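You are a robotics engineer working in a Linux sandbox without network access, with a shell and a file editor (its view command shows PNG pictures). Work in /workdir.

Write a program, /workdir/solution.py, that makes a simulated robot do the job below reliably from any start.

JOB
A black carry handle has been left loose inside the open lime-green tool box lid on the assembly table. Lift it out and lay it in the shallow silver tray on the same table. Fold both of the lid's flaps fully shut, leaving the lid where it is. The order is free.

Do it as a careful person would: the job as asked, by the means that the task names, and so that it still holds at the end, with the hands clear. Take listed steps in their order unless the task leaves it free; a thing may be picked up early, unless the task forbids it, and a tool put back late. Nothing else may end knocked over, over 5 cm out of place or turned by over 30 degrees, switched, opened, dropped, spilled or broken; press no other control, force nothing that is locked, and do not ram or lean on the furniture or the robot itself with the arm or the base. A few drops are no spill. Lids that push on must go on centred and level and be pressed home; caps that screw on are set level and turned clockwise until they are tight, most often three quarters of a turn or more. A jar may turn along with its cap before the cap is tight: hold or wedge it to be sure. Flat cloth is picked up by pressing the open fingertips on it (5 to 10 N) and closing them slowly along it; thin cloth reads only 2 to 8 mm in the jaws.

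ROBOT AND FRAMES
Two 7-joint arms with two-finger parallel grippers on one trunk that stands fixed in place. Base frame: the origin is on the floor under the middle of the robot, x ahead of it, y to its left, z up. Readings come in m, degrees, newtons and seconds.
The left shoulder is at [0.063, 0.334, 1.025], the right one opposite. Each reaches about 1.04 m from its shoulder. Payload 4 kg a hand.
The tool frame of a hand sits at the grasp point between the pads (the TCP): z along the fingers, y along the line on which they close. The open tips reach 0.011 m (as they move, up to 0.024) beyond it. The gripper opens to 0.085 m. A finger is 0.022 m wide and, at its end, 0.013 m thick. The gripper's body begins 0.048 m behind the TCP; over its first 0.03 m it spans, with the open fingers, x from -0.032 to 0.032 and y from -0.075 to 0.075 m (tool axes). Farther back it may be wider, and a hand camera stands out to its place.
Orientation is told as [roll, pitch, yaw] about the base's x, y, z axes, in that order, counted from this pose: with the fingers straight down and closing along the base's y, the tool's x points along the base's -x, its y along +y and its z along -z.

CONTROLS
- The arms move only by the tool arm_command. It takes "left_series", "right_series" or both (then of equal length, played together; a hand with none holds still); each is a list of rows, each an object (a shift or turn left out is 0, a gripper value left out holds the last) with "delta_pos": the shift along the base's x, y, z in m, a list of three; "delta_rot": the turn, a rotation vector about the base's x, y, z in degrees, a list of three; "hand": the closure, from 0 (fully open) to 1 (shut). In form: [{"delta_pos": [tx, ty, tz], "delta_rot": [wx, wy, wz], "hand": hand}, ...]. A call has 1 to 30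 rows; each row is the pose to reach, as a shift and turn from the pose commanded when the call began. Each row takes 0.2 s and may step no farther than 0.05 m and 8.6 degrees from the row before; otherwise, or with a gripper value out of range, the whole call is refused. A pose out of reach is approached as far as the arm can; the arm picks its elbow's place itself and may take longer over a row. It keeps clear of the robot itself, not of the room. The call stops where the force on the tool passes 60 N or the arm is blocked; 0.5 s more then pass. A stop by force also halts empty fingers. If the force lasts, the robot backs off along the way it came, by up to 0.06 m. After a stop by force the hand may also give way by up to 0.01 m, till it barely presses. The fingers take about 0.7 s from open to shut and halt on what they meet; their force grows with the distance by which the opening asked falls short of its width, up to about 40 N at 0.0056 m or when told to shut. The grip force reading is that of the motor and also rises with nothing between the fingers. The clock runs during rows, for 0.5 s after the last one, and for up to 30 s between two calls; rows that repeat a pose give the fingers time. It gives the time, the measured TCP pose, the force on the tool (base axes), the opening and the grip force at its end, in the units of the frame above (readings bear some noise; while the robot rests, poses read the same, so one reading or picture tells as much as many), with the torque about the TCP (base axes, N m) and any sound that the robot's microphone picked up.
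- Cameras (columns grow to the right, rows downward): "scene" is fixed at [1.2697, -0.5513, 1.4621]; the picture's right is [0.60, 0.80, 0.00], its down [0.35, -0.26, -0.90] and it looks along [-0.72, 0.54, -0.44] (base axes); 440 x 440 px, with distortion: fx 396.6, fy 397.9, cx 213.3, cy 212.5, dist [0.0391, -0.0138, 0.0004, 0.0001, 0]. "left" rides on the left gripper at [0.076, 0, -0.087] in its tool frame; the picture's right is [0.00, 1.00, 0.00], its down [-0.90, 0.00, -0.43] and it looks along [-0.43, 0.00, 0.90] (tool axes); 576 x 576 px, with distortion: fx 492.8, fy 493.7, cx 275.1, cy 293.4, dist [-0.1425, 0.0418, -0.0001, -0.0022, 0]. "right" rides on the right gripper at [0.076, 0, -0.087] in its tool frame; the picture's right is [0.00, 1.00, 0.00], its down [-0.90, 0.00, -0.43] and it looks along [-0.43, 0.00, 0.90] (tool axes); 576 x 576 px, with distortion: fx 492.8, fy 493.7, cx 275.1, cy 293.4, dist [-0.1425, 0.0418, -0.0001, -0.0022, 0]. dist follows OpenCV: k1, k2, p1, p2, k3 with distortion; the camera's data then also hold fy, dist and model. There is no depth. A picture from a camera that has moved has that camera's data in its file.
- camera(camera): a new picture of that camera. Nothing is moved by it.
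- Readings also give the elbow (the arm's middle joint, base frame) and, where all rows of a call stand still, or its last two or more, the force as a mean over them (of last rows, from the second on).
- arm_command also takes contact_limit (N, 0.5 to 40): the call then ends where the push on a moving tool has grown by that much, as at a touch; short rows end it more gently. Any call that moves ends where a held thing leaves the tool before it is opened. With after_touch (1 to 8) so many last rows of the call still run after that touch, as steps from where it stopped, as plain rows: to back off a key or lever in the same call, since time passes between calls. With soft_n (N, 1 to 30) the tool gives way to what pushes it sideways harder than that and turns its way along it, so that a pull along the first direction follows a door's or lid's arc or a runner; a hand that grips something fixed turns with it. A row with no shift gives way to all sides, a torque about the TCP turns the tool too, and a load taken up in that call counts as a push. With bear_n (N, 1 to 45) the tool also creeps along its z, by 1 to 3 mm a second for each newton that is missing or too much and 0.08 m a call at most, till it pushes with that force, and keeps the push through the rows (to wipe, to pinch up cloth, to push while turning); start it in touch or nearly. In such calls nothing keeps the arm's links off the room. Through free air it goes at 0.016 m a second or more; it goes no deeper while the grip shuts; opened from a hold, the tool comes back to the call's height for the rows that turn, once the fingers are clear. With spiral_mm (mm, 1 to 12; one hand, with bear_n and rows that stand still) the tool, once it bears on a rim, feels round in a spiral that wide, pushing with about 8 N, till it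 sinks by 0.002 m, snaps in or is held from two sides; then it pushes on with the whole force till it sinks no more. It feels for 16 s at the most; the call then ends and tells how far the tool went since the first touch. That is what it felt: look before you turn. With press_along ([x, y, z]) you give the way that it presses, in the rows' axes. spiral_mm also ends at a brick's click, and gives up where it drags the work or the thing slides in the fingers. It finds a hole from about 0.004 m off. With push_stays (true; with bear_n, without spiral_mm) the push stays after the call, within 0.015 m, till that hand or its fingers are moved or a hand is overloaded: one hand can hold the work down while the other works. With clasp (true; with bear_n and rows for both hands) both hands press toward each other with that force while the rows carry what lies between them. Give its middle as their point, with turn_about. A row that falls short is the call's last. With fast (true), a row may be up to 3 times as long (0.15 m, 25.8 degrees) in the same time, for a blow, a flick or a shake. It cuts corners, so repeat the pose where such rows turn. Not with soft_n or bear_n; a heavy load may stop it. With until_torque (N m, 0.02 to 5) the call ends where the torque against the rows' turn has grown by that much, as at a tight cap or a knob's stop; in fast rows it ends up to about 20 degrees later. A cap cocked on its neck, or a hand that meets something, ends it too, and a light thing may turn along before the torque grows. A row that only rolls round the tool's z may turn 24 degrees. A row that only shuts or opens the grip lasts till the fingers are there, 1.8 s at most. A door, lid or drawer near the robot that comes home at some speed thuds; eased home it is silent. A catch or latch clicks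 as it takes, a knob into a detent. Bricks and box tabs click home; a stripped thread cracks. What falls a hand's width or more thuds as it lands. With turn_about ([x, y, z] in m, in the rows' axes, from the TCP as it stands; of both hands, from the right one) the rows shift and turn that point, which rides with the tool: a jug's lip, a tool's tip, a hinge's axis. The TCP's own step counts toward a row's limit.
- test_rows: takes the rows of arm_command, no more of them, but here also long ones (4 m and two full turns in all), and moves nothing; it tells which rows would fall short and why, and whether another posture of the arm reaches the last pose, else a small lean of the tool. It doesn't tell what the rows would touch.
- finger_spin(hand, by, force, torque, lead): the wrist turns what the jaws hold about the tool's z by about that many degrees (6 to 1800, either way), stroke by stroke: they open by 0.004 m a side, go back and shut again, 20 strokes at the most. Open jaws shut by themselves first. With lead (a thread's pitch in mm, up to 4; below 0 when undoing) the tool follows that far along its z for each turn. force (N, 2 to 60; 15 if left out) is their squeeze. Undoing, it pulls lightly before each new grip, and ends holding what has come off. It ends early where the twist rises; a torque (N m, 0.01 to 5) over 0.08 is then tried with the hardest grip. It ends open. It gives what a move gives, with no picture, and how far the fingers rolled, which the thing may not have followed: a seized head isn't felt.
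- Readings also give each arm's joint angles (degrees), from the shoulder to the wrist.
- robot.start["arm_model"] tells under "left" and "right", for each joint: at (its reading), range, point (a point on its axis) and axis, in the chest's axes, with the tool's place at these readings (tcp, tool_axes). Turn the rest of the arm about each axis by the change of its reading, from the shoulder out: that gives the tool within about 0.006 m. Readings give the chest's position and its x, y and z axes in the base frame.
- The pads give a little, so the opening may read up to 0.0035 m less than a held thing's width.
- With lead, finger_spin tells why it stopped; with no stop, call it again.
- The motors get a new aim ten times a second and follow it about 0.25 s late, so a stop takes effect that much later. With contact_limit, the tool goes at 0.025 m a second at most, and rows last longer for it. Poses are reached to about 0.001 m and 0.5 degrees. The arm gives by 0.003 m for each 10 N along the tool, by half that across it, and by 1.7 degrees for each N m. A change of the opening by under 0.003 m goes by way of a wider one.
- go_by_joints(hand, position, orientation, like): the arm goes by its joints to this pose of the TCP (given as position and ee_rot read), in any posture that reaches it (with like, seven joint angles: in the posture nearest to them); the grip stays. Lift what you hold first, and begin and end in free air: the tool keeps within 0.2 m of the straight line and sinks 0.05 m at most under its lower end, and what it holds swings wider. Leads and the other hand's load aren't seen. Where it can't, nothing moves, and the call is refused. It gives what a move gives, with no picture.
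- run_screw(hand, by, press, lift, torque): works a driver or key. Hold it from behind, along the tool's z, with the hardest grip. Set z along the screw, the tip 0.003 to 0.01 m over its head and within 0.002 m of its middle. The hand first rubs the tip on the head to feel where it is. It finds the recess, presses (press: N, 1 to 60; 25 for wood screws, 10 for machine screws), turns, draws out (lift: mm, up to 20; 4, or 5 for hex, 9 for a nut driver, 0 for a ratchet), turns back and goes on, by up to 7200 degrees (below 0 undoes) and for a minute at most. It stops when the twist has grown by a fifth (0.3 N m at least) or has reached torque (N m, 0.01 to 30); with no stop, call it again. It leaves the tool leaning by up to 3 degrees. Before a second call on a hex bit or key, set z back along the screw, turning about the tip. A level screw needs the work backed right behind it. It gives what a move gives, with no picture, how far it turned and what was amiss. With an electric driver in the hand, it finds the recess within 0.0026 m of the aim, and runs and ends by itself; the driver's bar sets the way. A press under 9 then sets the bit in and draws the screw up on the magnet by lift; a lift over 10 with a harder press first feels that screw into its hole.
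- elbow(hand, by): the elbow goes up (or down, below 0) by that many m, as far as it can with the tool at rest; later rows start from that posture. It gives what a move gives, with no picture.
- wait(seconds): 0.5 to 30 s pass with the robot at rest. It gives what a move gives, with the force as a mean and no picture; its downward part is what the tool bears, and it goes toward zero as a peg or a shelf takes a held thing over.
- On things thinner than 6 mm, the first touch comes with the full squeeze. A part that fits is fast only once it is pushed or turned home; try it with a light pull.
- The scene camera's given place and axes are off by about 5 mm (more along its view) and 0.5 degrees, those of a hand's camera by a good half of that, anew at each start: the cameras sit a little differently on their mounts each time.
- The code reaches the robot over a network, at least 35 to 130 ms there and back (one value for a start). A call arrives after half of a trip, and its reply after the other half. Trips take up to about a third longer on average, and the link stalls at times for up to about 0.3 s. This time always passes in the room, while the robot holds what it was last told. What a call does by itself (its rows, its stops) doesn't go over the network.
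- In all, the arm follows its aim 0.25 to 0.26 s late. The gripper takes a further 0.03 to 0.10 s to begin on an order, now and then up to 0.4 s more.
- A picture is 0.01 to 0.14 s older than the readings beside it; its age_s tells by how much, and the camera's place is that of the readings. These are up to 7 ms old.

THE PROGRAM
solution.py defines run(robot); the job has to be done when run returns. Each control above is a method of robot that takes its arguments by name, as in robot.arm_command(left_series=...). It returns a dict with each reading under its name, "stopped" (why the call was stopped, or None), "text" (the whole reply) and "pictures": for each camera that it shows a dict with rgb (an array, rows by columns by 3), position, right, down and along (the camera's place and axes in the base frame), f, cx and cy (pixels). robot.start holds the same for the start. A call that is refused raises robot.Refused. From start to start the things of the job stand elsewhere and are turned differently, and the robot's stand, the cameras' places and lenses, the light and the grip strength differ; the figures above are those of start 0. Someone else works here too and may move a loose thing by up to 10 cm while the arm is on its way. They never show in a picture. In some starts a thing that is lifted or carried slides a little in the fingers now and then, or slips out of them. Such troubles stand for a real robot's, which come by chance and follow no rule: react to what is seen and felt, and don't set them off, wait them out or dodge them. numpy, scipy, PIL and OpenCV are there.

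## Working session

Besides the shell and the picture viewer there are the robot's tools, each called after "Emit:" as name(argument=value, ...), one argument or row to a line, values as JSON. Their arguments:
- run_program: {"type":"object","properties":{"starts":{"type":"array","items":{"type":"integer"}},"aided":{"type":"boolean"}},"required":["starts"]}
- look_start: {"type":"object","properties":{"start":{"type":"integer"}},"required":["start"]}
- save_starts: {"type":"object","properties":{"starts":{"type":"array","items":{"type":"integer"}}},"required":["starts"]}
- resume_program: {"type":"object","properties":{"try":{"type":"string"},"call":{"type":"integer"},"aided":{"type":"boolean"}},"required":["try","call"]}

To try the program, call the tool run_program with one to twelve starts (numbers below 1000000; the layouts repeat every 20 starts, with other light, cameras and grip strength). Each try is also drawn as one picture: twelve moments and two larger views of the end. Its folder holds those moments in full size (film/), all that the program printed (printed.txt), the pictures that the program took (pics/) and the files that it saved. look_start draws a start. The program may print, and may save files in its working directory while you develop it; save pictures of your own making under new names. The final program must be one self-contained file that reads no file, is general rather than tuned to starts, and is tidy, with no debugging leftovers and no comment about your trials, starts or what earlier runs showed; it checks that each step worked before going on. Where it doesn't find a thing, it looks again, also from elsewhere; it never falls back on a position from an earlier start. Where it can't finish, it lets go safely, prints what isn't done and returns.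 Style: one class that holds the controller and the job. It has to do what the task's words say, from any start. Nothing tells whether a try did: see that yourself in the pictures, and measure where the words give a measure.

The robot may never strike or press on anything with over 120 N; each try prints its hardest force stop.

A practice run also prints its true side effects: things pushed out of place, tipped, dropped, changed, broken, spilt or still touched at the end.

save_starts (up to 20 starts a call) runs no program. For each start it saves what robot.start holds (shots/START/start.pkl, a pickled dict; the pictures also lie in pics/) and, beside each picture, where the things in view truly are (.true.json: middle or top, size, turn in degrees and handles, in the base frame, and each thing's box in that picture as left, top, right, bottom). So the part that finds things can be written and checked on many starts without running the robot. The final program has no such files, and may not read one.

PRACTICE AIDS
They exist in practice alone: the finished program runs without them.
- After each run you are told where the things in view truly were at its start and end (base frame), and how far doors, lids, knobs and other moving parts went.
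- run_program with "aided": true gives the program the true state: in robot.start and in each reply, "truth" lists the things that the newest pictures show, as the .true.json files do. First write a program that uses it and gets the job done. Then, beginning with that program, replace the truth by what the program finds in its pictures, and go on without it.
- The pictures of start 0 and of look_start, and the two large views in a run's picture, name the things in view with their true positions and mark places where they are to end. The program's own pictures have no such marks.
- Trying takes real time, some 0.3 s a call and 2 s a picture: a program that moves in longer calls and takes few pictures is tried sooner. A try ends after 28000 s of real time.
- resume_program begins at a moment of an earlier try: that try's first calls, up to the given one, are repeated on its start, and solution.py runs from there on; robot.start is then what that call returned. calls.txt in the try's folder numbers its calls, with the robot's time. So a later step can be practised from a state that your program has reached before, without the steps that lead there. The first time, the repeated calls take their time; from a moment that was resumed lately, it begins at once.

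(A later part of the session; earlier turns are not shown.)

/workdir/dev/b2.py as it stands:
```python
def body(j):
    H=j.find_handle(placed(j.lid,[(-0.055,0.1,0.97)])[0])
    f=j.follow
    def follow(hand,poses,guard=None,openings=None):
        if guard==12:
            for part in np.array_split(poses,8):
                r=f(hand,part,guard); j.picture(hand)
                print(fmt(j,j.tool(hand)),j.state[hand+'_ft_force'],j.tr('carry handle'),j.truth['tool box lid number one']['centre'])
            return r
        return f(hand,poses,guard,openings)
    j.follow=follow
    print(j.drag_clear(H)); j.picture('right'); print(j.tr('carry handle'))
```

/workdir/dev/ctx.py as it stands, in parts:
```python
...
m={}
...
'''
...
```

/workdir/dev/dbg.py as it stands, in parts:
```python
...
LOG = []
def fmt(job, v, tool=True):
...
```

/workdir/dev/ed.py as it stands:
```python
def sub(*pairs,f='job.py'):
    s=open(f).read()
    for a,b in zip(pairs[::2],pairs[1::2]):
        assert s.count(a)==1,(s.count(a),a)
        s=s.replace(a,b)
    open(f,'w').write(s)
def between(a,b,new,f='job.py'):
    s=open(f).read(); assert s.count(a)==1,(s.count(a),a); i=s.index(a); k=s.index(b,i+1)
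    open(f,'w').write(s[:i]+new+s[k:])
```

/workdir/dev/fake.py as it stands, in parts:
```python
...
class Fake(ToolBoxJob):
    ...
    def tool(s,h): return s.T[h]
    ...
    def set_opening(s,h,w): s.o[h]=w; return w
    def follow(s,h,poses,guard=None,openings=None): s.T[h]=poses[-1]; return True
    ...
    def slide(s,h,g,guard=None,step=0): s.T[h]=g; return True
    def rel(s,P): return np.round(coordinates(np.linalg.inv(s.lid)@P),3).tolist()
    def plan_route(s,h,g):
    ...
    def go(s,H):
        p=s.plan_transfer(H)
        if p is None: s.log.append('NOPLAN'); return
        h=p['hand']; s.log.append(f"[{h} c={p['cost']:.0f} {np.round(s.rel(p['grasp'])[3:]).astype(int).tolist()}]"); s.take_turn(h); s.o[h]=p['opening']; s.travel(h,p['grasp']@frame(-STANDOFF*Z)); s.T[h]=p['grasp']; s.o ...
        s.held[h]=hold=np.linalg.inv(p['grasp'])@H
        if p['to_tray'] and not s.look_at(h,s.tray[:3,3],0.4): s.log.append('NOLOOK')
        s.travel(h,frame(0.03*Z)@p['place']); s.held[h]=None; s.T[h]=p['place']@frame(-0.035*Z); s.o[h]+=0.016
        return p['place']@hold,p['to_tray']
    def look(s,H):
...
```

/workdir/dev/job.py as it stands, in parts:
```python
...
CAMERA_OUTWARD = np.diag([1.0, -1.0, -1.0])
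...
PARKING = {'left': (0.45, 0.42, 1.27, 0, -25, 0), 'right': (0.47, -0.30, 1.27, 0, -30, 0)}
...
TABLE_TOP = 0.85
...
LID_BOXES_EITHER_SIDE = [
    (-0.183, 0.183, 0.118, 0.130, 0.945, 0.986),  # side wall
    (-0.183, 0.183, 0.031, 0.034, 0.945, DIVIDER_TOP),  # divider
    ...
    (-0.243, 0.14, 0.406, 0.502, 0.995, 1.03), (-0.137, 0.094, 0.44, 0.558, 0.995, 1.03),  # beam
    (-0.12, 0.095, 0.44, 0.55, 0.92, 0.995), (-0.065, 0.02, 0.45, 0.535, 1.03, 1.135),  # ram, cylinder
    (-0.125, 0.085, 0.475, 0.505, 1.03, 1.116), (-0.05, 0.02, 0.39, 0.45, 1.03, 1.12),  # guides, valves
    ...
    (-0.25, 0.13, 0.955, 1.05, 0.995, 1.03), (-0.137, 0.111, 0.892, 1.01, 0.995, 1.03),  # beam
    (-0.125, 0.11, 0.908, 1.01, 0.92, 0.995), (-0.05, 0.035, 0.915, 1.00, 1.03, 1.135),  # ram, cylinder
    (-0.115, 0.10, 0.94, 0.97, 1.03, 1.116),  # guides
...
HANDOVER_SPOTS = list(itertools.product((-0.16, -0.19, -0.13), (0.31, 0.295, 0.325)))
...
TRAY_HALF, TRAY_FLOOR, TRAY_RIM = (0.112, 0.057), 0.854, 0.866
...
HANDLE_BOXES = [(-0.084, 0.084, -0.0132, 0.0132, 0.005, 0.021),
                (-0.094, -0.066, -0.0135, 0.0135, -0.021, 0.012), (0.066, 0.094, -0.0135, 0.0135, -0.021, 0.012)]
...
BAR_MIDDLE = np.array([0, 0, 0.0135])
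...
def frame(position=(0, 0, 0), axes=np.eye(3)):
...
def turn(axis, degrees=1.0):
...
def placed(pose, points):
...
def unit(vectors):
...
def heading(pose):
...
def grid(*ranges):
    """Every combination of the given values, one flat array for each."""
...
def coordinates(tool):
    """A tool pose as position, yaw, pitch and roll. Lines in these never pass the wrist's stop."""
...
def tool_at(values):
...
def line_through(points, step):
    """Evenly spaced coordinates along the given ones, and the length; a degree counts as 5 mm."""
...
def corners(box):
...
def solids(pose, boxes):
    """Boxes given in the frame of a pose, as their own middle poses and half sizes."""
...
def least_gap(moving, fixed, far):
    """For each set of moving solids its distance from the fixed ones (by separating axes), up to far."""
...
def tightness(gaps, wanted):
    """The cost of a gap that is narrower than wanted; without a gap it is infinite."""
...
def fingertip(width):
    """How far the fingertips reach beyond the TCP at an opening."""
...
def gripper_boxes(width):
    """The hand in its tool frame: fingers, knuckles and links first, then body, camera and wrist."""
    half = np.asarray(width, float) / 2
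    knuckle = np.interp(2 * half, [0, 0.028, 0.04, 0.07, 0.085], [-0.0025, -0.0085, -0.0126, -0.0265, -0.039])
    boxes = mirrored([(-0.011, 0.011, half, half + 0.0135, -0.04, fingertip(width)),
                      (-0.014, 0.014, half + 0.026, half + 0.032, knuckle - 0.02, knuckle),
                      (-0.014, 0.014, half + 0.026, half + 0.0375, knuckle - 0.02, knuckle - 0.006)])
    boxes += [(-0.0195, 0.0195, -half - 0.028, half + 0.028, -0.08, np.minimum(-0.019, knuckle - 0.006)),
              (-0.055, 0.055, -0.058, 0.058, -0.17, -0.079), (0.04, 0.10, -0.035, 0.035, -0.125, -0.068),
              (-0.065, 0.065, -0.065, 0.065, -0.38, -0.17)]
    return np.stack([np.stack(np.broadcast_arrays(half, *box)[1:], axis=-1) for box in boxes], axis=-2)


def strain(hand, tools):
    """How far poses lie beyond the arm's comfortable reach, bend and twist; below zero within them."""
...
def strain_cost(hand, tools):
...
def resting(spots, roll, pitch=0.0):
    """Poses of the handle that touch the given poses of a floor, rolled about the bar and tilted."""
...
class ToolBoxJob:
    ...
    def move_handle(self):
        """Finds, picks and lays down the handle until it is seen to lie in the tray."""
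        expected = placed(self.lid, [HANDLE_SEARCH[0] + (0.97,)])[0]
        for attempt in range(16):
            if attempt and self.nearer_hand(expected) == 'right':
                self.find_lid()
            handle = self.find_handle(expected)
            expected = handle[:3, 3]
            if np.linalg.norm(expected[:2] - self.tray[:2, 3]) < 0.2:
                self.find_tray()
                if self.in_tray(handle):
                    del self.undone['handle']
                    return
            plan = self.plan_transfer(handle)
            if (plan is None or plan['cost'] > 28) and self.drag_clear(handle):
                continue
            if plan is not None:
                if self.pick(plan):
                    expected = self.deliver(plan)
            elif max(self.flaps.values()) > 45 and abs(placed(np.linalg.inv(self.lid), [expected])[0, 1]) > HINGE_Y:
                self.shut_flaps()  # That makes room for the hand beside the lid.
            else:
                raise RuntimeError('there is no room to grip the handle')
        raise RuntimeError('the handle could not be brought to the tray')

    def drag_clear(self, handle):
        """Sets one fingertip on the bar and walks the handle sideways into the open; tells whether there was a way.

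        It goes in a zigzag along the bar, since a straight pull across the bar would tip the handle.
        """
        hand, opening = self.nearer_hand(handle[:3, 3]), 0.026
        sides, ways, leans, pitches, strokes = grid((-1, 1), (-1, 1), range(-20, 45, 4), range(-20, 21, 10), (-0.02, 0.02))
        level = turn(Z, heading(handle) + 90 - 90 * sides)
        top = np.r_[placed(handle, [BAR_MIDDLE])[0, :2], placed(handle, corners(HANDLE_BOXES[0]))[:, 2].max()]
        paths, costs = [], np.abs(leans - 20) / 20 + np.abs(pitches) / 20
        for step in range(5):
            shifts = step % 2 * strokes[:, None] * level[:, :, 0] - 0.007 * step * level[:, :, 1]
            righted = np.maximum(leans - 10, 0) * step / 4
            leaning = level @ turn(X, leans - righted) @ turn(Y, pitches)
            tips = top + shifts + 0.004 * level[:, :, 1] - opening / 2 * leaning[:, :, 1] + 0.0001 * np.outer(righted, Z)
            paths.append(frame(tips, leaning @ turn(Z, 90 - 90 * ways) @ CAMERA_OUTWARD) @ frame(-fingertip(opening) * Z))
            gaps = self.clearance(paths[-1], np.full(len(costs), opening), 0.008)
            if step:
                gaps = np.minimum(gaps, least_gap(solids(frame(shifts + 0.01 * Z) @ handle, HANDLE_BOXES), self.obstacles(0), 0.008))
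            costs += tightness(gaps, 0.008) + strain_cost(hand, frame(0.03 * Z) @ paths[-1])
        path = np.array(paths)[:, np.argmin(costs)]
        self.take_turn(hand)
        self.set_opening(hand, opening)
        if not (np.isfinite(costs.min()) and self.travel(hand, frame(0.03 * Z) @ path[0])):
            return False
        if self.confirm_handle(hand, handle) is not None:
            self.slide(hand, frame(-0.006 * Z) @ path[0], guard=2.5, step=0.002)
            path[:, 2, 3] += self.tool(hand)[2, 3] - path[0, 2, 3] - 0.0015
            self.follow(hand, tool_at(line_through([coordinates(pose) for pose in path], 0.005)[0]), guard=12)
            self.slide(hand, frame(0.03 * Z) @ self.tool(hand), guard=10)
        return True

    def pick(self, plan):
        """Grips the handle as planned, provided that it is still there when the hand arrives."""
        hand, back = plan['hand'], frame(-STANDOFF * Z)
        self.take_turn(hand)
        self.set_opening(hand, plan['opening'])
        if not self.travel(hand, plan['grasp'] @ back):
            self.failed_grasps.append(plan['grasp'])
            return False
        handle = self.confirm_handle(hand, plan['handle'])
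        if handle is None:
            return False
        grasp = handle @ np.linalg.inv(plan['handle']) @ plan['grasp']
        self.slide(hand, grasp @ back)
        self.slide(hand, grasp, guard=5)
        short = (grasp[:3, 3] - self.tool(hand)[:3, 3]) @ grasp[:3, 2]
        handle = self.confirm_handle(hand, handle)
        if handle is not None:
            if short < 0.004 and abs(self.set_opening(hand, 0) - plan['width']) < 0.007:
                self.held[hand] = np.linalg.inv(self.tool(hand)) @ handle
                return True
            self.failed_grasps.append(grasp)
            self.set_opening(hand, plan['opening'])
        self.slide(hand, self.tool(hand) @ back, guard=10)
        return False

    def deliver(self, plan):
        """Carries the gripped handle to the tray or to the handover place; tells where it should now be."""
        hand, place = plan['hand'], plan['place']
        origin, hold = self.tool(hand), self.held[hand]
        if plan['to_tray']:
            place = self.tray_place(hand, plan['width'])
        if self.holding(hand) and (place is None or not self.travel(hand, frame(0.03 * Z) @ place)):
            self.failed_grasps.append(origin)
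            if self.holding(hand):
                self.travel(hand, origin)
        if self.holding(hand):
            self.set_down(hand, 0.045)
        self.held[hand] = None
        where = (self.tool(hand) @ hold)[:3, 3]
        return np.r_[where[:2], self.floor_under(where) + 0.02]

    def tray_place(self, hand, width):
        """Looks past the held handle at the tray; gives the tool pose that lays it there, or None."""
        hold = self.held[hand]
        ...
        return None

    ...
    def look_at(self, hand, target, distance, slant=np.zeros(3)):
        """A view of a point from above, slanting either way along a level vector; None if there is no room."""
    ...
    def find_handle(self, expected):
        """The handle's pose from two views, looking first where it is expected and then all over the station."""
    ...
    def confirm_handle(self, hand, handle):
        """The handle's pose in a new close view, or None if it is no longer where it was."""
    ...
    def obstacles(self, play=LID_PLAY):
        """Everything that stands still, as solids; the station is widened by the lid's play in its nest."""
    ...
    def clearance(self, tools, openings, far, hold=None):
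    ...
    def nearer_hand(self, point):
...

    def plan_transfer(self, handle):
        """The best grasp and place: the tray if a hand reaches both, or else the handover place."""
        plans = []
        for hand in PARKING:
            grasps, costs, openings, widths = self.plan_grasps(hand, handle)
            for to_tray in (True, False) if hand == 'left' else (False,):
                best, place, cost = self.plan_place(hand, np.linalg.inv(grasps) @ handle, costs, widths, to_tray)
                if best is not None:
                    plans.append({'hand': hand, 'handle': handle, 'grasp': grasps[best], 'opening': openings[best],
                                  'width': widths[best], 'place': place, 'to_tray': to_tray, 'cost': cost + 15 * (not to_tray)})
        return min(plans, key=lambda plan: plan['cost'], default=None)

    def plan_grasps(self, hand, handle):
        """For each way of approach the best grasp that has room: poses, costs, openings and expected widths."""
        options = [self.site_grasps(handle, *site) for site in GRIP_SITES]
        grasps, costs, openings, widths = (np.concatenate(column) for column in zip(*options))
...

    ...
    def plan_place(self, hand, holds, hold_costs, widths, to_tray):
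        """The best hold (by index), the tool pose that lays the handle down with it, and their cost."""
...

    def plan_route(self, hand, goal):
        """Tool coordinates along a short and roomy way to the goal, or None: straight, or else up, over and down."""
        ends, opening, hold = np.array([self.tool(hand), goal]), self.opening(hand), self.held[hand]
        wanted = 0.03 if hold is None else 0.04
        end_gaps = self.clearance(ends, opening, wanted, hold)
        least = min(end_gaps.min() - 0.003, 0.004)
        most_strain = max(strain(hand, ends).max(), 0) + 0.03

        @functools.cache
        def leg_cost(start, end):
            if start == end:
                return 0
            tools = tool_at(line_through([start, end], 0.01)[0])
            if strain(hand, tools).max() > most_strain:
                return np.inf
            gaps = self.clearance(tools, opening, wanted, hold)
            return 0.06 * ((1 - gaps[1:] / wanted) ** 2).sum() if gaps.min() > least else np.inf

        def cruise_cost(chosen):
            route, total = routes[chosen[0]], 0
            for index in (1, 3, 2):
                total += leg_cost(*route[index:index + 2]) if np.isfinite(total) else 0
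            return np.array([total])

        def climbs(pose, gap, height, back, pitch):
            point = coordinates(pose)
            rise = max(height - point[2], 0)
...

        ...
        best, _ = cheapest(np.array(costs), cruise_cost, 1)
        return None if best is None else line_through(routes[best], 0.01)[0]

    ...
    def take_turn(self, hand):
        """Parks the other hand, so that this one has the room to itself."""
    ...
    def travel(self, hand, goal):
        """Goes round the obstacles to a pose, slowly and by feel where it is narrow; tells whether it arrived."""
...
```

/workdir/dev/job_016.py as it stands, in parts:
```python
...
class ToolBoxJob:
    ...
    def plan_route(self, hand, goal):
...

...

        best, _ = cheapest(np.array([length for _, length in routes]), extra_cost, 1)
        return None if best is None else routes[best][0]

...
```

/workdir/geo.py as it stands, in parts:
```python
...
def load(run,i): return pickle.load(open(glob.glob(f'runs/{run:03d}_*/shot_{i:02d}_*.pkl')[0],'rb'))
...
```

```bash
cd /workdir/dev && python3 - <<'E'
from ed import *
between("t=T.get('weighing tray')","        s.T={h:tool_at(p)","""t=json.load(open('trays.json'))[str(n)]
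        s.tray=frame((t[0]+c[0],t[1]+c[1],TRAY_FLOOR),turn(Z,float(t[2])))
""",f='fake.py')
E
cat > t28.py <<'E'
from fake import *
from multiprocessing import Pool
def one(k):
    rng=np.random.default_rng(k); j=Fake(k%20)
    if k>=20:
      while 1:
        j.tray=None; T=frame((rng.uniform(0.36,0.82),rng.uniform(0.32,0.60),TRAY_FLOOR),turn(Z,rng.uniform(0,180))); y=T[1,3]-j.lid[1,3]
        if (y>0.82 or y<0.64 or T[0,3]>0.76 or T[0,3]<0.4) and least_gap(solids(T[None],[(-.115,.115,-.06,.06,0,.012)]),j.obstacles(0),0.003)[0]>0.002: break
      j.tray=T
    w=np.linalg.inv(j.lid)@j.tray
    if not j.look_at('left',j.tray[:3,3],0.4): j.log.append('NOLOOK')
    H=resting(j.lid@frame((-0.16,0.31,TABLE_TOP)),0.); j.look(H); j.log=[l for l in j.log if 'NO' in l]
    r=j.go(H)
    if r: j.look(r[0])
    return 'k%d L%.2f (%.2f %.2f %d) %s '%(k,j.lid[0,3],w[0,3],w[1,3],heading(w),r and r[1])+' '.join(l[:60] for l in j.log if l[0] in 'N[')
if __name__=='__main__':
    with Pool() as p:
        for r in p.imap(one,eval(sys.argv[1])): print(r,flush=True)
E
time python3 t28.py "[0,3,16,18,19,2,12]+list(range(20,60))"
```

```text
k0 L0.70 (-0.08 0.87 154) True [left c=8 [0, 0, 20]]
k3 L0.75 (0.04 0.86 142) True [left c=11 [0, 0, -4]] NOROUTE(left [-0.081, 0.82, 1.198, -4.796, -26.552, -22.736]
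k16 L0.70 (-0.03 0.89 172) True [left c=15 [0, 0, 12]]
k18 L0.75 (0.02 0.64 20) True [left c=3 [0, -8, -8]]
k19 L0.65 (-0.06 0.62 16) True [left c=2 [0, 0, -8]]
k2 L0.71 (-0.29 0.63 15) True [left c=0 [0, 0, -4]]
k12 L0.70 (-0.32 0.76 163) True [left c=0 [0, 0, 0]]
k20 L0.70 (0.03 0.83 0) True [left c=1 [0, -8, 12]]
k21 L0.69 (-0.14 0.63 172) True [left c=0 [0, 0, -8]]
k22 L0.71 (0.08 0.75 130) True [left c=1 [0, -8, 8]]
k23 L0.75 (-0.07 0.83 23) True [left c=1 [0, -8, 12]]
k24 L0.75 (0.01 0.57 133) True [left c=14 [0, -30, 8]] NOROUTE(left [-0.078, 0.611, 1.209, 2.283, -20.999, 21.704] 
k25 L0.75 (0.06 0.82 21) True [left c=3 [0, -18, 12]]
k26 L0.75 (-0.06 0.83 98) True [left c=1 [0, 8, 0]] NOROUTE(left [-0.115, 0.865, 1.216, -0.015, -15.409, 20.985]
k27 L0.70 (-0.34 0.71 52) True [left c=0 [0, 0, 0]]
k28 L0.75 (-0.00 0.90 137) False [right c=15 [0, 8, 4]]
k29 L0.76 (-0.38 0.79 93) True [left c=0 [0, 0, 0]]
k30 L0.71 (-0.08 0.87 156) True [left c=9 [0, -8, 16]]
k31 L0.75 (0.02 0.57 121) False [left c=15 [0, 8, 4]]
k32 L0.70 (-0.19 0.84 175) True [left c=1 [0, 0, 8]]
k33 L0.75 (-0.04 0.88 3) True [left c=9 [0, -8, 16]]
k34 L0.75 (0.01 0.85 93) True [left c=4 [0, 0, 8]] NOROUTE(left [-0.075, 0.851, 1.211, 2.283, -20.999, 27.704] 
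k35 L0.69 (-0.12 0.85 145) True [left c=4 [0, 0, 20]]
k36 L0.70 (-0.16 0.84 91) True [left c=2 [0, 0, 0]]
k37 L0.70 (-0.23 0.64 127) True [left c=0 [0, 0, 4]]
k38 L0.75 (-0.10 0.86 7) True [left c=6 [0, -8, 8]]
k39 L0.65 (0.07 0.83 138) True [left c=1 [0, 8, 12]]
k40 L0.70 (-0.31 0.79 166) True [left c=0 [0, 0, 0]]
k41 L0.69 (0.10 0.82 22) True [left c=1 [0, -18, 8]]
k42 L0.71 (-0.03 0.58 175) True [left c=12 [0, 0, -8]]
k43 L0.75 (-0.39 0.74 171) True [left c=0 [0, 0, 0]]
k44 L0.75 (0.04 0.81 128) True [left c=2 [0, 0, 16]]
k45 L0.75 (-0.10 0.61 9) True [left c=2 [0, 0, -8]]
k46 L0.75 (0.02 0.62 49) True [left c=4 [0, -8, -8]] NOROUTE(left [-0.064, 0.584, 1.209, -2.316, -20.997, -21.735
k47 L0.70 (-0.00 0.86 83) True [left c=4 [0, 8, 0]] NOROUTE(left [-0.089, 0.823, 1.209, -2.316, -20.997, -21.735
k48 L0.75 (-0.07 0.83 155) True [left c=3 [0, -8, 12]]
k49 L0.76 (-0.11 0.83 2) True [left c=1 [0, -8, 12]]
k50 L0.71 (0.01 0.88 98) False [right c=15 [0, 8, 4]]
k51 L0.75 (0.04 0.64 45) True [left c=2 [0, 0, -8]]
k52 L0.70 (-0.34 0.80 174) True [left c=0 [0, 0, 0]]
k53 L0.75 (0.04 0.68 119) True [left c=0 [0, -8, 8]]
k54 L0.75 (-0.08 0.64 166) True [left c=0 [0, 0, -8]]
k55 L0.69 (-0.01 0.87 12) True [left c=6 [0, 0, 24]]
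k56 L0.70 (0.11 0.75 35) True [left c=2 [0, -18, 8]]
k57 L0.70 (-0.05 0.62 45) True [left c=2 [0, 8, 0]] NOROUTE(left [-0.096, 0.657, 1.216, -0.015, -15.409, 20.985]
k58 L0.75 (-0.30 0.84 25) True [left c=0 [0, 0, 4]]
k59 L0.65 (-0.02 0.83 21) True [left c=1 [0, -8, 12]]
real	3m24.893s
user	6m27.245s
sys	0m4.805s
```

```bash
cd /workdir/dev && python3 - <<'E'
from ed import *
between("    def drag_clear","    def pick(","""    def drag_clear(self, handle):
        \"\"\"Sets the fingertips on the bar and walks the handle sideways into the open; tells whether there was a way.

        It goes in a zigzag along the bar, since a straight pull across the bar would tip the handle.
        \"\"\"
        hand, opening = self.nearer_hand(handle[:3, 3]), 0.02
        sides, ways, leans, insets, strokes = grid((-1, 1), (-1, 1), range(-30, 31, 5), (0, 0.002, 0.004), (-0.02, 0.02))
        level = turn(Z, heading(handle) + 90 - 90 * sides)
        top = np.r_[placed(handle, [BAR_MIDDLE])[0, :2], placed(handle, corners(HANDLE_BOXES[0]))[:, 2].max()]
        paths, costs = [], np.abs(leans) / 10 + insets / 0.002
        for step in range(5):
            shifts = step % 2 * strokes[:, None] * level[:, :, 0] - 0.008 * step * level[:, :, 1]
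            tilts = leans * (1 - step / 6)
            tips = top + shifts - insets[:, None] * level[:, :, 1] + 0.00012 * np.outer(np.abs(tilts), Z)
            axes = level @ turn(X, tilts) @ turn(Z, 90 * ways) @ CAMERA_OUTWARD
            paths.append(frame(tips, axes) @ frame(-fingertip(opening) * Z))
            gaps = self.clearance(paths[-1], np.full(len(costs), opening), 0.006)
            if step:
                gaps = np.minimum(gaps, least_gap(solids(frame(shifts + 0.01 * Z) @ handle, HANDLE_BOXES), self.obstacles(0), 0.006))
            costs += tightness(gaps, 0.006) + strain_cost(hand, frame(0.03 * Z) @ paths[-1])
        path = np.array(paths)[:, np.argmin(costs)]
        self.take_turn(hand)
        self.set_opening(hand, opening)
        if not (np.isfinite(costs.min()) and self.travel(hand, path[0] @ frame(-0.03 * Z))):
            return False
        if self.confirm_handle(hand, handle) is not None:
            self.slide(hand, path[0] @ frame(0.005 * Z), guard=2.5, step=0.002)
            path[:, 2, 3] += self.tool(hand)[2, 3] - path[0, 2, 3] - 0.0015
            self.follow(hand, tool_at(line_through([coordinates(pose) for pose in path], 0.005)[0]), guard=12)
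            self.slide(hand, frame(0.03 * Z) @ self.tool(hand), guard=10)
        return True

""")
sub("""              (-0.055, 0.055, -0.058, 0.058, -0.17, -0.079), (0.04""","""              (-0.032, 0.032, -0.04, 0.04, -0.08, -0.048), (-0.055, 0.055, -0.058, 0.058, -0.17, -0.079),
              (0.04""",
"""-0.125, -0.068),
              (-0.065, 0.065, -0.065, 0.065, -0.38, -0.17)]""","""-0.125, -0.068), (-0.065, 0.065, -0.065, 0.065, -0.38, -0.17)]""",
"(-0.183, 0.183, 0.118, 0.130, 0.945, 0.986)","(-0.183, 0.183, 0.119, 0.130, 0.945, 0.986)",
"plan['cost'] > 28)","plan['grip_cost'] > 12)")
between("    def plan_transfer","    def plan_grasps","""    def plan_transfer(self, handle):
        \"\"\"The best grasp and place: the tray if a hand reaches both, or else the handover place.\"\"\"
        plans, handover = [], placed(self.lid, [HANDOVER_SPOTS[0] + (TABLE_TOP,)])[0]
        handover_cost = 15 if np.linalg.norm(handle[:3, 3] - handover) > 0.05 else 45
        for hand in PARKING:
            grasps, costs, openings, widths = self.plan_grasps(hand, handle)
            for to_tray in (True, False) if hand == 'left' else (False,):
                best, place, cost = self.plan_place(hand, np.linalg.inv(grasps) @ handle, costs, widths, to_tray)
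                if best is not None:
                    plans.append({'hand': hand, 'handle': handle, 'grasp': grasps[best], 'opening': openings[best],
                                  'width': widths[best], 'grip_cost': costs[best], 'place': place, 'to_tray': to_tray,
                                  'cost': cost + handover_cost * (not to_tray)})
        return min(plans, key=lambda plan: plan['cost'], default=None)

""")
sub("""    def plan_route(self, hand, goal):
        \"\"\"Tool coordinates along a short and roomy way to the goal, or None: straight, or else up, over and down.\"\"\"
        ends, opening, hold = np.array([self.tool(hand), goal]), self.opening(hand), self.held[hand]
""","""    def plan_route(self, hand, goal):
        \"\"\"Tool coordinates along a way to the goal, or None. Ends under an overhang first get a way out.\"\"\"
        start = self.tool(hand)
        route = self.plain_route(hand, np.array([start, goal]))
        if route is None:
            out, back = self.way_out(hand, start), self.way_out(hand, goal)
            route = self.plain_route(hand, tool_at([out[-1], back[-1]]))
            route = route and out + route + back[::-1]
        return route and line_through(route, 0.01)[0]

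    def way_out(self, hand, pose):
        \"\"\"Tool coordinates from a pose into the open, each step toward the most room.\"\"\"
        points, most_strain = [coordinates(pose)], max(strain(hand, pose), 0) + 0.03
        steps = 0.006 * unit(np.transpose(grid((0, -1, 1), (0, -1, 1), (0, 1), 0, 0, 0)))
        for _ in range(30):
            tools = tool_at(points[-1] + steps)
            gaps = self.clearance(tools, self.opening(hand), 0.055, self.held[hand]) - (strain(hand, tools) > most_strain)
            if gaps[0] > 0.045 or gaps.argmax() == 0:
                break
            points.append(points[-1] + steps[gaps.argmax()])
        return points

    def plain_route(self, hand, ends):
        \"\"\"The corners of a short and roomy way between two poses, or None: straight, or else up, over and down.\"\"\"
        opening, hold = self.opening(hand), self.held[hand]
""",
"        return None if best is None else line_through(routes[best], 0.01)[0]","        return None if best is None else routes[best]")
E
time python3 t28.py "[3,16,24,26,28,31,34,46,47,50,57]"
cat > t13.py <<'E'
from fake import *
for n in (3,12,19,11):
  for roll,ys in ((0,(0.094,0.1,0.106,0.109)),):
    for y in ys:
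        j=Fake(n); j.confirm_handle=lambda h,H:H; H=resting(j.lid@frame((-0.075,y,0.949)),float(roll))
        j.look(H); j.log=[]; p=j.plan_transfer(H); F=j.follow; P=[]
        j.follow=lambda h,poses,guard=None,openings=None:(P.append(poses[0]) if guard==12 else 0) or F(h,poses)
        d=j.drag_clear(H)
        print(n,roll,y,p and round(p['grip_cost'],1),'| drag',d,j.rel(P[0]) if d else '',j.log,flush=True)
E
python3 t13.py
```

```text
k3 L0.75 (0.04 0.86 142) True [left c=11 [0, 0, -4]]
k16 L0.70 (-0.03 0.89 172) True [left c=15 [0, 0, 12]]
k24 L0.75 (0.01 0.57 133) True [left c=14 [0, -30, 8]] NOROUTE(left [-0.078, 0.611, 1.209, 2.283, -20.999, 21.704] 
k26 L0.75 (-0.06 0.83 98) True [left c=1 [0, 8, 0]]
k28 L0.75 (-0.00 0.90 137) True [left c=17 [0, 0, 0]] NOROUTE(left [-0.089, 0.787, 1.194, -2.316, -20.997, -9.735]
k31 L0.75 (0.02 0.57 121) True [left c=19 [0, -30, 8]] NOROUTE(left [-0.065, 0.643, 1.203, 2.283, -20.999, 15.704] 
k34 L0.75 (0.01 0.85 93) True [left c=4 [0, 0, 8]] NOROUTE(left [-0.075, 0.851, 1.211, 2.283, -20.999, 27.704] 
k46 L0.75 (0.02 0.62 49) True [left c=4 [0, -8, -8]]
k47 L0.70 (-0.00 0.86 83) True [left c=4 [0, 8, 0]] NOROUTE(left [-0.089, 0.823, 1.209, -2.316, -20.997, -21.735
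k50 L0.71 (0.01 0.88 98) True [left c=18 [0, -30, 8]] NOROUTE(left [-0.08, 0.808, 1.204, -2.316, -20.997, -15.735]
k57 L0.70 (-0.05 0.62 45) True [left c=2 [0, 8, 0]] NOROUTE(left [-0.096, 0.657, 1.216, -0.015, -15.409, 20.985]
3 0 0.094 None | drag True [-0.075, 0.083, 1.011, -90.0, 0.0, 25.0] ['62/0/0s']
3 0 0.1 None | drag True [-0.075, 0.088, 1.01, -90.0, 0.0, 30.0] ['59/0/0s']
3 0 0.106 None | drag True [-0.075, 0.094, 1.01, -90.0, 0.0, 30.0] ['59/0/0s']
3 0 0.109 None | drag True [-0.075, 0.095, 1.01, -90.0, 0.0, 30.0] ['61/0/0s']
12 0 0.094 None | drag True [-0.075, 0.09, 1.01, -90.0, 0.0, 10.0] ['69/0/0s']
12 0 0.1 None | drag True [-0.075, 0.096, 1.01, -90.0, 0.0, 10.0] ['71/0/0s']
12 0 0.106 None | drag True [-0.075, 0.1, 1.011, -90.0, 0.0, 15.0] ['69/0/0s']
12 0 0.109 None | drag True [-0.075, 0.101, 1.011, -90.0, 0.0, 15.0] ['69/0/0s']
19 0 0.094 None | drag True [-0.075, 0.09, 1.01, -90.0, 0.0, 10.0] ['69/0/0s']
19 0 0.1 None | drag True [-0.075, 0.096, 1.01, -90.0, 0.0, 10.0] ['71/0/0s']
19 0 0.106 None | drag True [-0.075, 0.1, 1.011, -90.0, 0.0, 15.0] ['69/0/0s']
19 0 0.109 None | drag True [-0.075, 0.101, 1.011, -90.0, 0.0, 15.0] ['69/0/0s']
11 0 0.094 None | drag False  []
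11 0 0.1 None | drag False  []
11 0 0.106 None | drag False  []
11 0 0.109 None | drag False  []
real	1m4.122s
user	1m56.654s
sys	0m1.892s
```

```bash
cd /workdir/dev && cat > t29.py <<'E'
from t28 import *
o=Fake.plan_route
def pr(s,h,g):
    r=o(s,h,g)
    if r is None:
        a=s.T[h]; print(s.rel(a),s.rel(g),strain(h,np.array([a,g])).round(2),s.clearance(np.array([a,g]),s.o[h],0.06,s.held[h]).round(3))
        for e in (a,g):
            w=tool_at(s.way_out(h,e)); print('  out',len(w),s.rel(w[-1]),s.clearance(w[-1:],s.o[h],0.06,s.held[h]).round(3),strain(h,w[-1]).round(2))
        up=frame(np.outer(np.arange(0,0.2,0.04),Z))@w[-1]; print('  up',s.clearance(up,s.o[h],0.06,s.held[h]).round(3),strain(h,up).round(2))
    return r
Fake.plan_route=pr
for k in (24,28,34,47,57): one(k)
E
python3 t29.py
```

```text
[-0.078, 0.611, 1.209, 2.283, -20.999, 21.704] [-0.008, 0.608, 0.933, -42.458, -6.335, -36.109] [-0.35 -0.1 ] [ 0.06  -0.014]
  out 1 [-0.078, 0.611, 1.209, 2.283, -20.999, 21.704] [0.06] -0.35
  out 1 [-0.008, 0.608, 0.933, -42.458, -6.335, -36.109] [-0.014] -0.1
  up [-0.014 -0.046 -0.031 -0.026 -0.014] [-0.1   0.    0.12  0.26  0.42]
[-0.089, 0.787, 1.194, -2.316, -20.997, -9.735] [0.008, 0.862, 0.926, -30.211, -30.95, 41.452] [-0.23 -0.16] [ 0.06  -0.011]
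  out 1 [-0.089, 0.787, 1.194, -2.316, -20.997, -9.735] [0.06] -0.23
  out 1 [0.008, 0.862, 0.926, -30.211, -30.95, 41.452] [-0.011] -0.16
  up [-0.011 -0.05  -0.031 -0.026 -0.039] [-0.16 -0.16 -0.16 -0.16 -0.16]
[-0.075, 0.851, 1.211, 2.283, -20.999, 27.704] [0.011, 0.822, 0.931, -86.122, -12.971, 0.872] [-0.35 -0.18] [ 0.05  -0.008]
  out 1 [-0.075, 0.851, 1.211, 2.283, -20.999, 27.704] [0.05] -0.35
  out 1 [0.011, 0.822, 0.931, -86.122, -12.971, 0.872] [-0.008] -0.18
  up [-0.008 -0.039 -0.031 -0.026 -0.032] [-0.18 -0.05  0.1   0.27  0.46]
[-0.089, 0.823, 1.209, -2.316, -20.997, -21.735] [-0.004, 0.829, 0.933, -96.207, -0.871, 7.953] [-0.27 -0.35] [ 0.06  -0.006]
  out 1 [-0.089, 0.823, 1.209, -2.316, -20.997, -21.735] [0.06] -0.27
  out 1 [-0.004, 0.829, 0.933, -96.207, -0.871, 7.953] [-0.006] -0.35
  up [-0.006 -0.038 -0.031 -0.026 -0.041] [-0.35 -0.21 -0.06  0.12  0.31]
[-0.096, 0.657, 1.216, -0.015, -15.409, 20.985] [-0.024, 0.644, 0.934, 45.053, 2.105, -9.189] [-0.39 -0.45] [0.06  0.001]
  out 1 [-0.096, 0.657, 1.216, -0.015, -15.409, 20.985] [0.06] -0.39
  out 1 [-0.024, 0.644, 0.934, 45.053, 2.105, -9.189] [0.001] -0.45
  up [ 0.001 -0.008 -0.008 -0.016  0.014] [-0.45 -0.32 -0.16  0.02  0.23]
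```

```bash
cd /workdir/dev && python3 - <<'E'
from ed import *
between("    def way_out","    def plain_route","""    def way_out(self, hand, pose):
        \"\"\"Tool coordinates from a pose into the open, by a few straight moves toward the most room.\"\"\"
        points, most_strain = [coordinates(pose)], max(strain(hand, pose), 0) + 0.03
        lengths = np.arange(0, 0.1, 0.006)
        moves = unit(np.transpose(grid((0, -1, 1), (0, -1, 1), (0, 1), 0, 0, 0)))[:, None] * lengths[:, None]
        for _ in range(3):
            tools = tool_at(points[-1] + moves.reshape(-1, 6))
            gaps = self.clearance(tools, self.opening(hand), 0.045, self.held[hand]) - (strain(hand, tools) > most_strain)
            gaps = gaps.reshape(len(moves), -1)
            narrowest = np.minimum.accumulate(gaps, axis=1)
            scores = np.where(narrowest >= min(gaps[0, 0] - 0.002, 0.004), gaps + narrowest - 0.05 * lengths, -1)
            points.append(points[-1] + moves.reshape(-1, 6)[scores.argmax()])
        return points

""")
sub("(-0.125, 0.11, 0.908, 1.01, 0.92, 0.995)","(-0.125, 0.11, 0.915, 1.01, 0.922, 0.995)",
"(-0.12, 0.095, 0.44, 0.55, 0.92, 0.995)","(-0.12, 0.095, 0.44, 0.55, 0.922, 0.995)",
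"not self.travel(hand, frame(0.03 * Z) @ place)):","not self.travel(hand, self.hover(hand, place))):",
"""    def tray_place(self""","""    def hover(self, hand, place):
        \"\"\"The pose a little above a place at which the held handle has the most room.\"\"\"
        poses = frame(np.outer((0.03, 0.024, 0.019), Z)) @ place
        return poses[np.argmax(self.clearance(poses, self.opening(hand), 0.012, self.held[hand]))]

    def tray_place(self""",
"""        sides, ways, leans, insets, strokes = grid((-1, 1), (-1, 1), range(-30, 31, 5), (0, 0.002, 0.004), (-0.02, 0.02))
""","""        sides, ways, leans, pitches, insets, strokes = grid((-1, 1), (-1, 1), range(-30, 31, 5), range(-20, 21, 10),
                                                            (0, 0.002, 0.004), (-0.02, 0.02))
""",
"self.nearer_hand(handle[:3, 3]), 0.02\n","self.nearer_hand(handle[:3, 3]), 0.0\n",
"np.abs(leans) / 10 + insets / 0.002","(np.abs(leans) + np.abs(pitches)) / 10 + insets / 0.002",
"level @ turn(X, tilts) @ turn(Z, 90 * ways)","level @ turn(X, tilts) @ turn(Y, pitches) @ turn(Z, 90 * ways)",
"0.00012 * np.outer(np.abs(tilts), Z)","np.outer(0.00012 * np.abs(tilts) + 0.00012 * np.abs(pitches), Z)")
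sub("s.travel(h,frame(0.03*Z)@p['place'])","s.travel(h,s.hover(h,p['place']))",f='fake.py')
E
time python3 t28.py "[3,16,24,26,28,31,34,46,47,50,57]"; python3 t13.py
```

```text
k3 L0.75 (0.04 0.86 142) True [left c=11 [0, 0, -4]]
k16 L0.70 (-0.03 0.89 172) True [left c=15 [0, 0, 12]]
k24 L0.75 (0.01 0.57 133) True [left c=14 [0, -30, 8]]
k26 L0.75 (-0.06 0.83 98) True [left c=1 [0, 8, 0]]
k28 L0.75 (-0.00 0.90 137) True [left c=17 [0, 0, 0]]
k31 L0.75 (0.02 0.57 121) True [left c=19 [0, -30, 8]]
k34 L0.75 (0.01 0.85 93) True [left c=4 [0, 0, 8]]
k46 L0.75 (0.02 0.62 49) True [left c=4 [0, -8, -8]]
k47 L0.70 (-0.00 0.86 83) True [left c=4 [0, 8, 0]]
k50 L0.71 (0.01 0.88 98) True [left c=18 [0, -30, 8]] NOROUTE(left [-0.08, 0.808, 1.204, -2.316, -20.997, -15.735]
k57 L0.70 (-0.05 0.62 45) True [left c=2 [0, 8, 0]]
3 0 0.094 None | drag True [-0.079, 0.09, 1.011, -90.0, -10.0, 10.0] ['64/0/0s']
3 0 0.1 None | drag True [-0.079, 0.094, 1.011, -90.0, -10.0, 15.0] ['62/0/0s']
3 0 0.106 None | drag True [-0.079, 0.098, 1.012, -90.0, -10.0, 20.0] ['62/0/0s']
3 0 0.109 None | drag True [-0.079, 0.099, 1.012, -90.0, -10.0, 20.0] ['62/0/0s']
12 0 0.094 None | drag True [-0.075, 0.09, 1.01, -90.0, 0.0, 10.0] ['69/0/0s']
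12 0 0.1 None | drag True [-0.075, 0.096, 1.01, -90.0, 0.0, 10.0] ['71/0/0s']
12 0 0.106 None | drag True [-0.075, 0.1, 1.011, -90.0, 0.0, 15.0] ['69/0/0s']
12 0 0.109 None | drag True [-0.075, 0.101, 1.011, -90.0, 0.0, 15.0] ['69/0/0s']
19 0 0.094 None | drag True [-0.075, 0.09, 1.01, -90.0, 0.0, 10.0] ['69/0/0s']
19 0 0.1 None | drag True [-0.075, 0.096, 1.01, -90.0, 0.0, 10.0] ['71/0/0s']
19 0 0.106 None | drag True [-0.075, 0.1, 1.011, -90.0, 0.0, 15.0] ['69/0/0s']
19 0 0.109 None | drag True [-0.075, 0.101, 1.011, -90.0, 0.0, 15.0] ['69/0/0s']
11 0 0.094 None | drag True [-0.079, 0.09, 1.011, -90.0, -10.0, 10.0] ['64/0/0s']
11 0 0.1 None | drag True [-0.079, 0.094, 1.011, -90.0, -10.0, 15.0] ['62/0/0s']
11 0 0.106 None | drag True [-0.079, 0.098, 1.012, -90.0, -10.0, 20.0] ['62/0/0s']
11 0 0.109 None | drag True [-0.079, 0.099, 1.012, -90.0, -10.0, 20.0] ['62/0/0s']
real	1m12.696s
user	2m15.162s
sys	0m1.234s
```

```bash
cd /workdir/dev && python3 ctx.py 25 12 11 b2.py
```

```text
(no output)
```

Emit:
resume_program(
  try="025_start12",
  call=29,
  aided=true,
)

```text
start 12: the program ran to its end; ended at 104 s after 27 calls; force stops 0; side effects: none; picture: runs/027_start12/film.png
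truly, at the start (base frame, m): carry handle middle [0.64, -0.255, 0.97], turned -90.0 degrees; weighing tray top [0.385, 0.428, 0.854], turned -18.0 degrees; left flap of lid number one middle [0.703, -0.205, 1.03], turned to 91.0 degrees (shut 0.0, open 98.0); right flap of lid number one middle [0.703, -0.453, 1.03], turned to 88.0 degrees (shut 0.0, open 98.0); left closing rod middle [0.548, -0.168, 0.981], turned to -0.0 degrees (shut 0.0, open 80.0); right closing rod middle [0.548, -0.493, 0.981], turned to -0.0 degrees (shut 0.0, open 80.0); tool box lid number one middle [0.702, -0.329, 0.967], turned -90.0 degrees; right press ram middle [0.678, 0.164, 0.948], slid to 0.0 (shut 0.0, open 0.05)
truly, at the end (base frame, m): carry handle middle [0.62, -0.247, 0.97], turned -92.0 degrees; weighing tray top [0.385, 0.428, 0.854], turned -18.0 degrees; left flap of lid number one middle [0.703, -0.205, 1.03], turned to 91.0 degrees (shut 0.0, open 98.0); right flap of lid number one middle [0.703, -0.453, 1.03], turned to 88.0 degrees (shut 0.0, open 98.0); left closing rod middle [0.548, -0.168, 0.981], turned to -0.0 degrees (shut 0.0, open 80.0); tool box lid number one middle [0.702, -0.329, 0.967], turned -90.0 degrees; right closing rod middle [0.548, -0.493, 0.981], turned to -0.0 degrees (shut 0.0, open 80.0); weighing tray middle [0.385, 0.428, 0.858], turned -18.0 degrees; right press ram middle [0.678, 0.164, 0.948], slid to 0.0 (shut 0.0, open 0.05)
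truly, parts that move: left flap of lid number one turns from 0 (shut) to 98 (open) degrees: 91 at the start, 91 to 91 on the way, 91 at the end; right flap of lid number one turns from 0 (shut) to 98 (open) degrees: 88 at the start, 88 to 88 on the way, 88 at the end; left closing rod turns from 0 (shut) to 80 (open) degrees: -0 at the start, -0 to -0 on the way, -0 at the end; right closing rod turns from 0 (shut) to 80 (open) degrees: -0 at the start, -0 to -0 on the way, -0 at the end; right press ram slides from 0 (shut) to 50 (open) mm: 0 at the start, 0 to 0 on the way, 0 at the end; left press ram slides from 0 (shut) to 50 (open) mm: 0 at the start, 0 to 0 on the way, 0 at the end
T[-0.074, 0.096, 1.016, -91, 0, 14] [-1.4, 0.4, 2.5]  TRUE [-0.0738, 0.1059, 0.97] yaw -91.0 tilt 1 [0.702, -0.329, 0.967]
T[-0.065, 0.091, 1.016, -91, 0, 12] [1.2, -0.2, 2.4]  TRUE [-0.0658, 0.1029, 0.971] yaw -91.0 tilt 6 [0.702, -0.329, 0.967]
T[-0.075, 0.087, 1.015, -91, 0, 11] [0.6, 0.5, 2.5]  TRUE [-0.0758, 0.0999, 0.972] yaw -91.0 tilt 11 [0.702, -0.329, 0.967]
T[-0.08, 0.086, 1.015, -91, 0, 10] [0.8, 0.8, 3.5]  TRUE [-0.0808, 0.0989, 0.972] yaw -91.0 tilt 12 [0.702, -0.329, 0.967]
T[-0.072, 0.08, 1.015, -91, 0, 8] [-1.2, 0.2, 4.6]  TRUE [-0.0728, 0.0929, 0.971] yaw -92.0 tilt 8 [0.702, -0.329, 0.967]
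T[-0.064, 0.078, 1.015, -91, 0, 7] [-0.6, 1.2, 2.6]  TRUE [-0.0648, 0.0899, 0.971] yaw -92.0 tilt 7 [0.702, -0.329, 0.967]
T[-0.074, 0.074, 1.015, -91, 0, 6] [0.6, 1.0, 3.7]  TRUE [-0.0748, 0.0849, 0.971] yaw -92.0 tilt 6 [0.702, -0.329, 0.967]
T[-0.082, 0.072, 1.015, -91, 0, 5] [1.1, -0.7, 3.0]  TRUE [-0.0828, 0.0819, 0.971] yaw -92.0 tilt 5 [0.702, -0.329, 0.967]
True
 TRUE [-0.0838, 0.0839, 0.97] yaw -92.0 tilt 0
```

```bash
cd /workdir/dev && python3 - <<'E'
from ed import *
sub("- 0.008 * step * level","- 0.009 * step * level")
E
cat > b5.py <<'E'
def move_to(j,H,T,hand):
    grasps,costs,openings,widths=j.plan_grasps(hand,H); best=(np.inf,)
    for Tq in (T,T@frame(axes=turn(Z,180))):
        tools=Tq@np.linalg.inv(H)@grasps
        c=costs+sum(strain_cost(hand,t)+tightness(j.clearance(t,widths+0.016,0.008),0.008) for t in (frame(0.002*Z)@tools,frame(0.03*Z)@tools))
        k=c.argmin()
        if c[k]<best[0]: best=(c[k],dict(hand=hand,handle=H,grasp=grasps[k],opening=openings[k],width=widths[k],place=tools[k],to_tray=False))
    LOG.append('move_to '+fmt(j,best))
    return j.deliver(best[1]) if j.pick(best[1]) else H[:3,3]
def body(j):
    e=placed(j.lid,[(-0.06,0.07,0.97)])[0]
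    for hand,x,y,z,roll in SEQ:
        e=move_to(j,j.find_handle(e),resting(j.lid@frame((x,y,z)),float(roll)),hand)
    j.move_handle()
SEQ=(('right',-0.16,0.31,0.85,0),('left',-0.24,0.72,0.85,0),('left',-0.24,0.72,0.85,90),('left',-0.24,0.72,0.85,180),('left',-0.16,0.31,0.85,180),('right',-0.07,0.09,0.949,180))
E
python3 ctx.py 22 11 5 b5.py
```

```text
(no output)
```

Emit:
resume_program(
  try="022_start11",
  call=16,
  aided=true,
)

```text
start 11: the program crashed; ended at 150 s after 42 calls; force stops 0; side effects: none; picture: runs/028_start11/film.png
truly, at the start (base frame, m): carry handle middle [0.69, -0.155, 0.97], turned -90.0 degrees; weighing tray top [0.735, 0.584, 0.854], turned 175.0 degrees; left flap of lid number one middle [0.753, -0.105, 1.03], turned to 91.0 degrees (shut 0.0, open 98.0); right flap of lid number one middle [0.753, -0.353, 1.03], turned to 88.0 degrees (shut 0.0, open 98.0); right closing rod middle [0.598, -0.393, 0.981], turned to -0.0 degrees (shut 0.0, open 80.0); left closing rod middle [0.598, -0.067, 0.981], turned to -0.0 degrees (shut 0.0, open 80.0); tool box lid number one middle [0.752, -0.229, 0.967], turned -90.0 degrees
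truly, at the end (base frame, m): carry handle middle [0.509, 0.491, 0.871], turned -90.0 degrees; weighing tray top [0.735, 0.584, 0.854], turned 175.0 degrees; left flap of lid number one middle [0.753, -0.105, 1.03], turned to 91.0 degrees (shut 0.0, open 98.0); right flap of lid number one middle [0.753, -0.353, 1.03], turned to 88.0 degrees (shut 0.0, open 98.0); weighing tray middle [0.735, 0.584, 0.858], turned 175.0 degrees; left press ram middle [0.745, 0.73, 0.95], slid to 0.0 (shut 0.0, open 0.05); right closing rod middle [0.598, -0.393, 0.981], turned to -0.0 degrees (shut 0.0, open 80.0); right press ram middle [0.728, 0.264, 0.948], slid to 0.0 (shut 0.0, open 0.05); left closing rod middle [0.598, -0.067, 0.981], turned to -0.0 degrees (shut 0.0, open 80.0); tool box lid number one middle [0.752, -0.229, 0.967], turned -90.0 degrees
truly, parts that move: left flap of lid number one turns from 0 (shut) to 98 (open) degrees: 91 at the start, 91 to 91 on the way, 91 at the end; right flap of lid number one turns from 0 (shut) to 98 (open) degrees: 88 at the start, 88 to 88 on the way, 88 at the end; right closing rod turns from 0 (shut) to 80 (open) degrees: -0 at the start, -0 to -0 on the way, -0 at the end; left closing rod turns from 0 (shut) to 80 (open) degrees: -0 at the start, -0 to -0 on the way, -0 at the end; left press ram slides from 0 (shut) to 50 (open) mm: 0 at the start, 0 to 0 on the way, 0 at the end; right press ram slides from 0 (shut) to 50 (open) mm: 0 at the start, 0 to 0 on the way, 0 at the end
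Traceback (most recent call last):
  File "solution.py", line 1171, in run
    try: body(job)
         ~~~~^^^^^
  File "solution.py", line 1161, in body
    e=move_to(j,j.find_handle(e),resting(j.lid@frame((x,y,z)),float(roll)),hand)
  File "solution.py", line 1157, in move_to
    return j.deliver(best[1]) if j.pick(best[1]) else H[:3,3]
                                        ~~~~^^^
IndexError: tuple index out of range
```

```bash
cd /workdir/dev && sed -i "s/0.85,90),('left',-0.24,0.72,0.85,180)/0.85,50),('left',-0.24,0.72,0.85,158)/; s/^SEQ=(('right',-0.16,0.31,0.85,0),('left',-0.24,0.72,0.85,0),/SEQ=(/; s/(-0.06,0.07,0.97)/(-0.24,0.72,0.87)/" b5.py && tail -9 b5.py && python3 ctx.py 28 11 5 b5.py; tail -3 ../runs/028_start11/calls.txt
```

```text
        if c[k]<best[0]: best=(c[k],dict(hand=hand,handle=H,grasp=grasps[k],opening=openings[k],width=widths[k],place=tools[k],to_tray=False))
    LOG.append('move_to '+fmt(j,best))
    return j.deliver(best[1]) if j.pick(best[1]) else H[:3,3]
def body(j):
    e=placed(j.lid,[(-0.24,0.72,0.87)])[0]
    for hand,x,y,z,roll in SEQ:
        e=move_to(j,j.find_handle(e),resting(j.lid@frame((x,y,z)),float(roll)),hand)
    j.move_handle()
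SEQ=(('left',-0.24,0.72,0.85,50),('left',-0.24,0.72,0.85,158),('left',-0.16,0.31,0.85,180),('right',-0.07,0.09,0.949,180))
56 142.7 s camera
57 149.7 s arm_command
58 149.8 s camera
```

Emit:
resume_program(
  try="028_start11",
  call=54,
  aided=true,
)

```text
start 11: the program crashed; ended at 184 s after 22 calls; force stops 0; side effects: none; picture: runs/029_start11/film.png
truly, at the start (base frame, m): carry handle middle [0.69, -0.155, 0.97], turned -90.0 degrees; weighing tray top [0.735, 0.584, 0.854], turned 175.0 degrees; left flap of lid number one middle [0.753, -0.105, 1.03], turned to 91.0 degrees (shut 0.0, open 98.0); right flap of lid number one middle [0.753, -0.353, 1.03], turned to 88.0 degrees (shut 0.0, open 98.0); right closing rod middle [0.598, -0.393, 0.981], turned to -0.0 degrees (shut 0.0, open 80.0); left closing rod middle [0.598, -0.067, 0.981], turned to -0.0 degrees (shut 0.0, open 80.0); tool box lid number one middle [0.752, -0.229, 0.967], turned -90.0 degrees
truly, at the end (base frame, m): carry handle middle [0.51, 0.498, 0.864], turned 90.0 degrees; weighing tray top [0.735, 0.584, 0.854], turned 175.0 degrees; left flap of lid number one middle [0.753, -0.105, 1.03], turned to 91.0 degrees (shut 0.0, open 98.0); right flap of lid number one middle [0.753, -0.353, 1.03], turned to 88.0 degrees (shut 0.0, open 98.0); weighing tray middle [0.735, 0.584, 0.858], turned 175.0 degrees; left press ram middle [0.745, 0.73, 0.95], slid to 0.0 (shut 0.0, open 0.05); right closing rod middle [0.598, -0.393, 0.981], turned to -0.0 degrees (shut 0.0, open 80.0); right press ram middle [0.728, 0.264, 0.948], slid to 0.0 (shut 0.0, open 0.05); left closing rod middle [0.598, -0.067, 0.981], turned to -0.0 degrees (shut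 0.0, open 80.0); tool box lid number one middle [0.752, -0.229, 0.967], turned -90.0 degrees
truly, parts that move: left flap of lid number one turns from 0 (shut) to 98 (open) degrees: 91 at the start, 91 to 91 on the way, 91 at the end; right flap of lid number one turns from 0 (shut) to 98 (open) degrees: 88 at the start, 88 to 88 on the way, 88 at the end; right closing rod turns from 0 (shut) to 80 (open) degrees: -0 at the start, -0 to -0 on the way, -0 at the end; left closing rod turns from 0 (shut) to 80 (open) degrees: -0 at the start, -0 to -0 on the way, -0 at the end; left press ram slides from 0 (shut) to 50 (open) mm: 0 at the start, 0 to 0 on the way, 0 at the end; right press ram slides from 0 (shut) to 50 (open) mm: 0 at the start, 0 to 0 on the way, 0 at the end
Traceback (most recent call last):
  File "solution.py", line 1171, in run
    try: body(job)
         ~~~~^^^^^
  File "solution.py", line 1161, in body
    e=move_to(j,j.find_handle(e),resting(j.lid@frame((x,y,z)),float(roll)),hand)
  File "solution.py", line 1157, in move_to
    return j.deliver(best[1]) if j.pick(best[1]) else H[:3,3]
                                        ~~~~^^^
IndexError: tuple index out of range
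```

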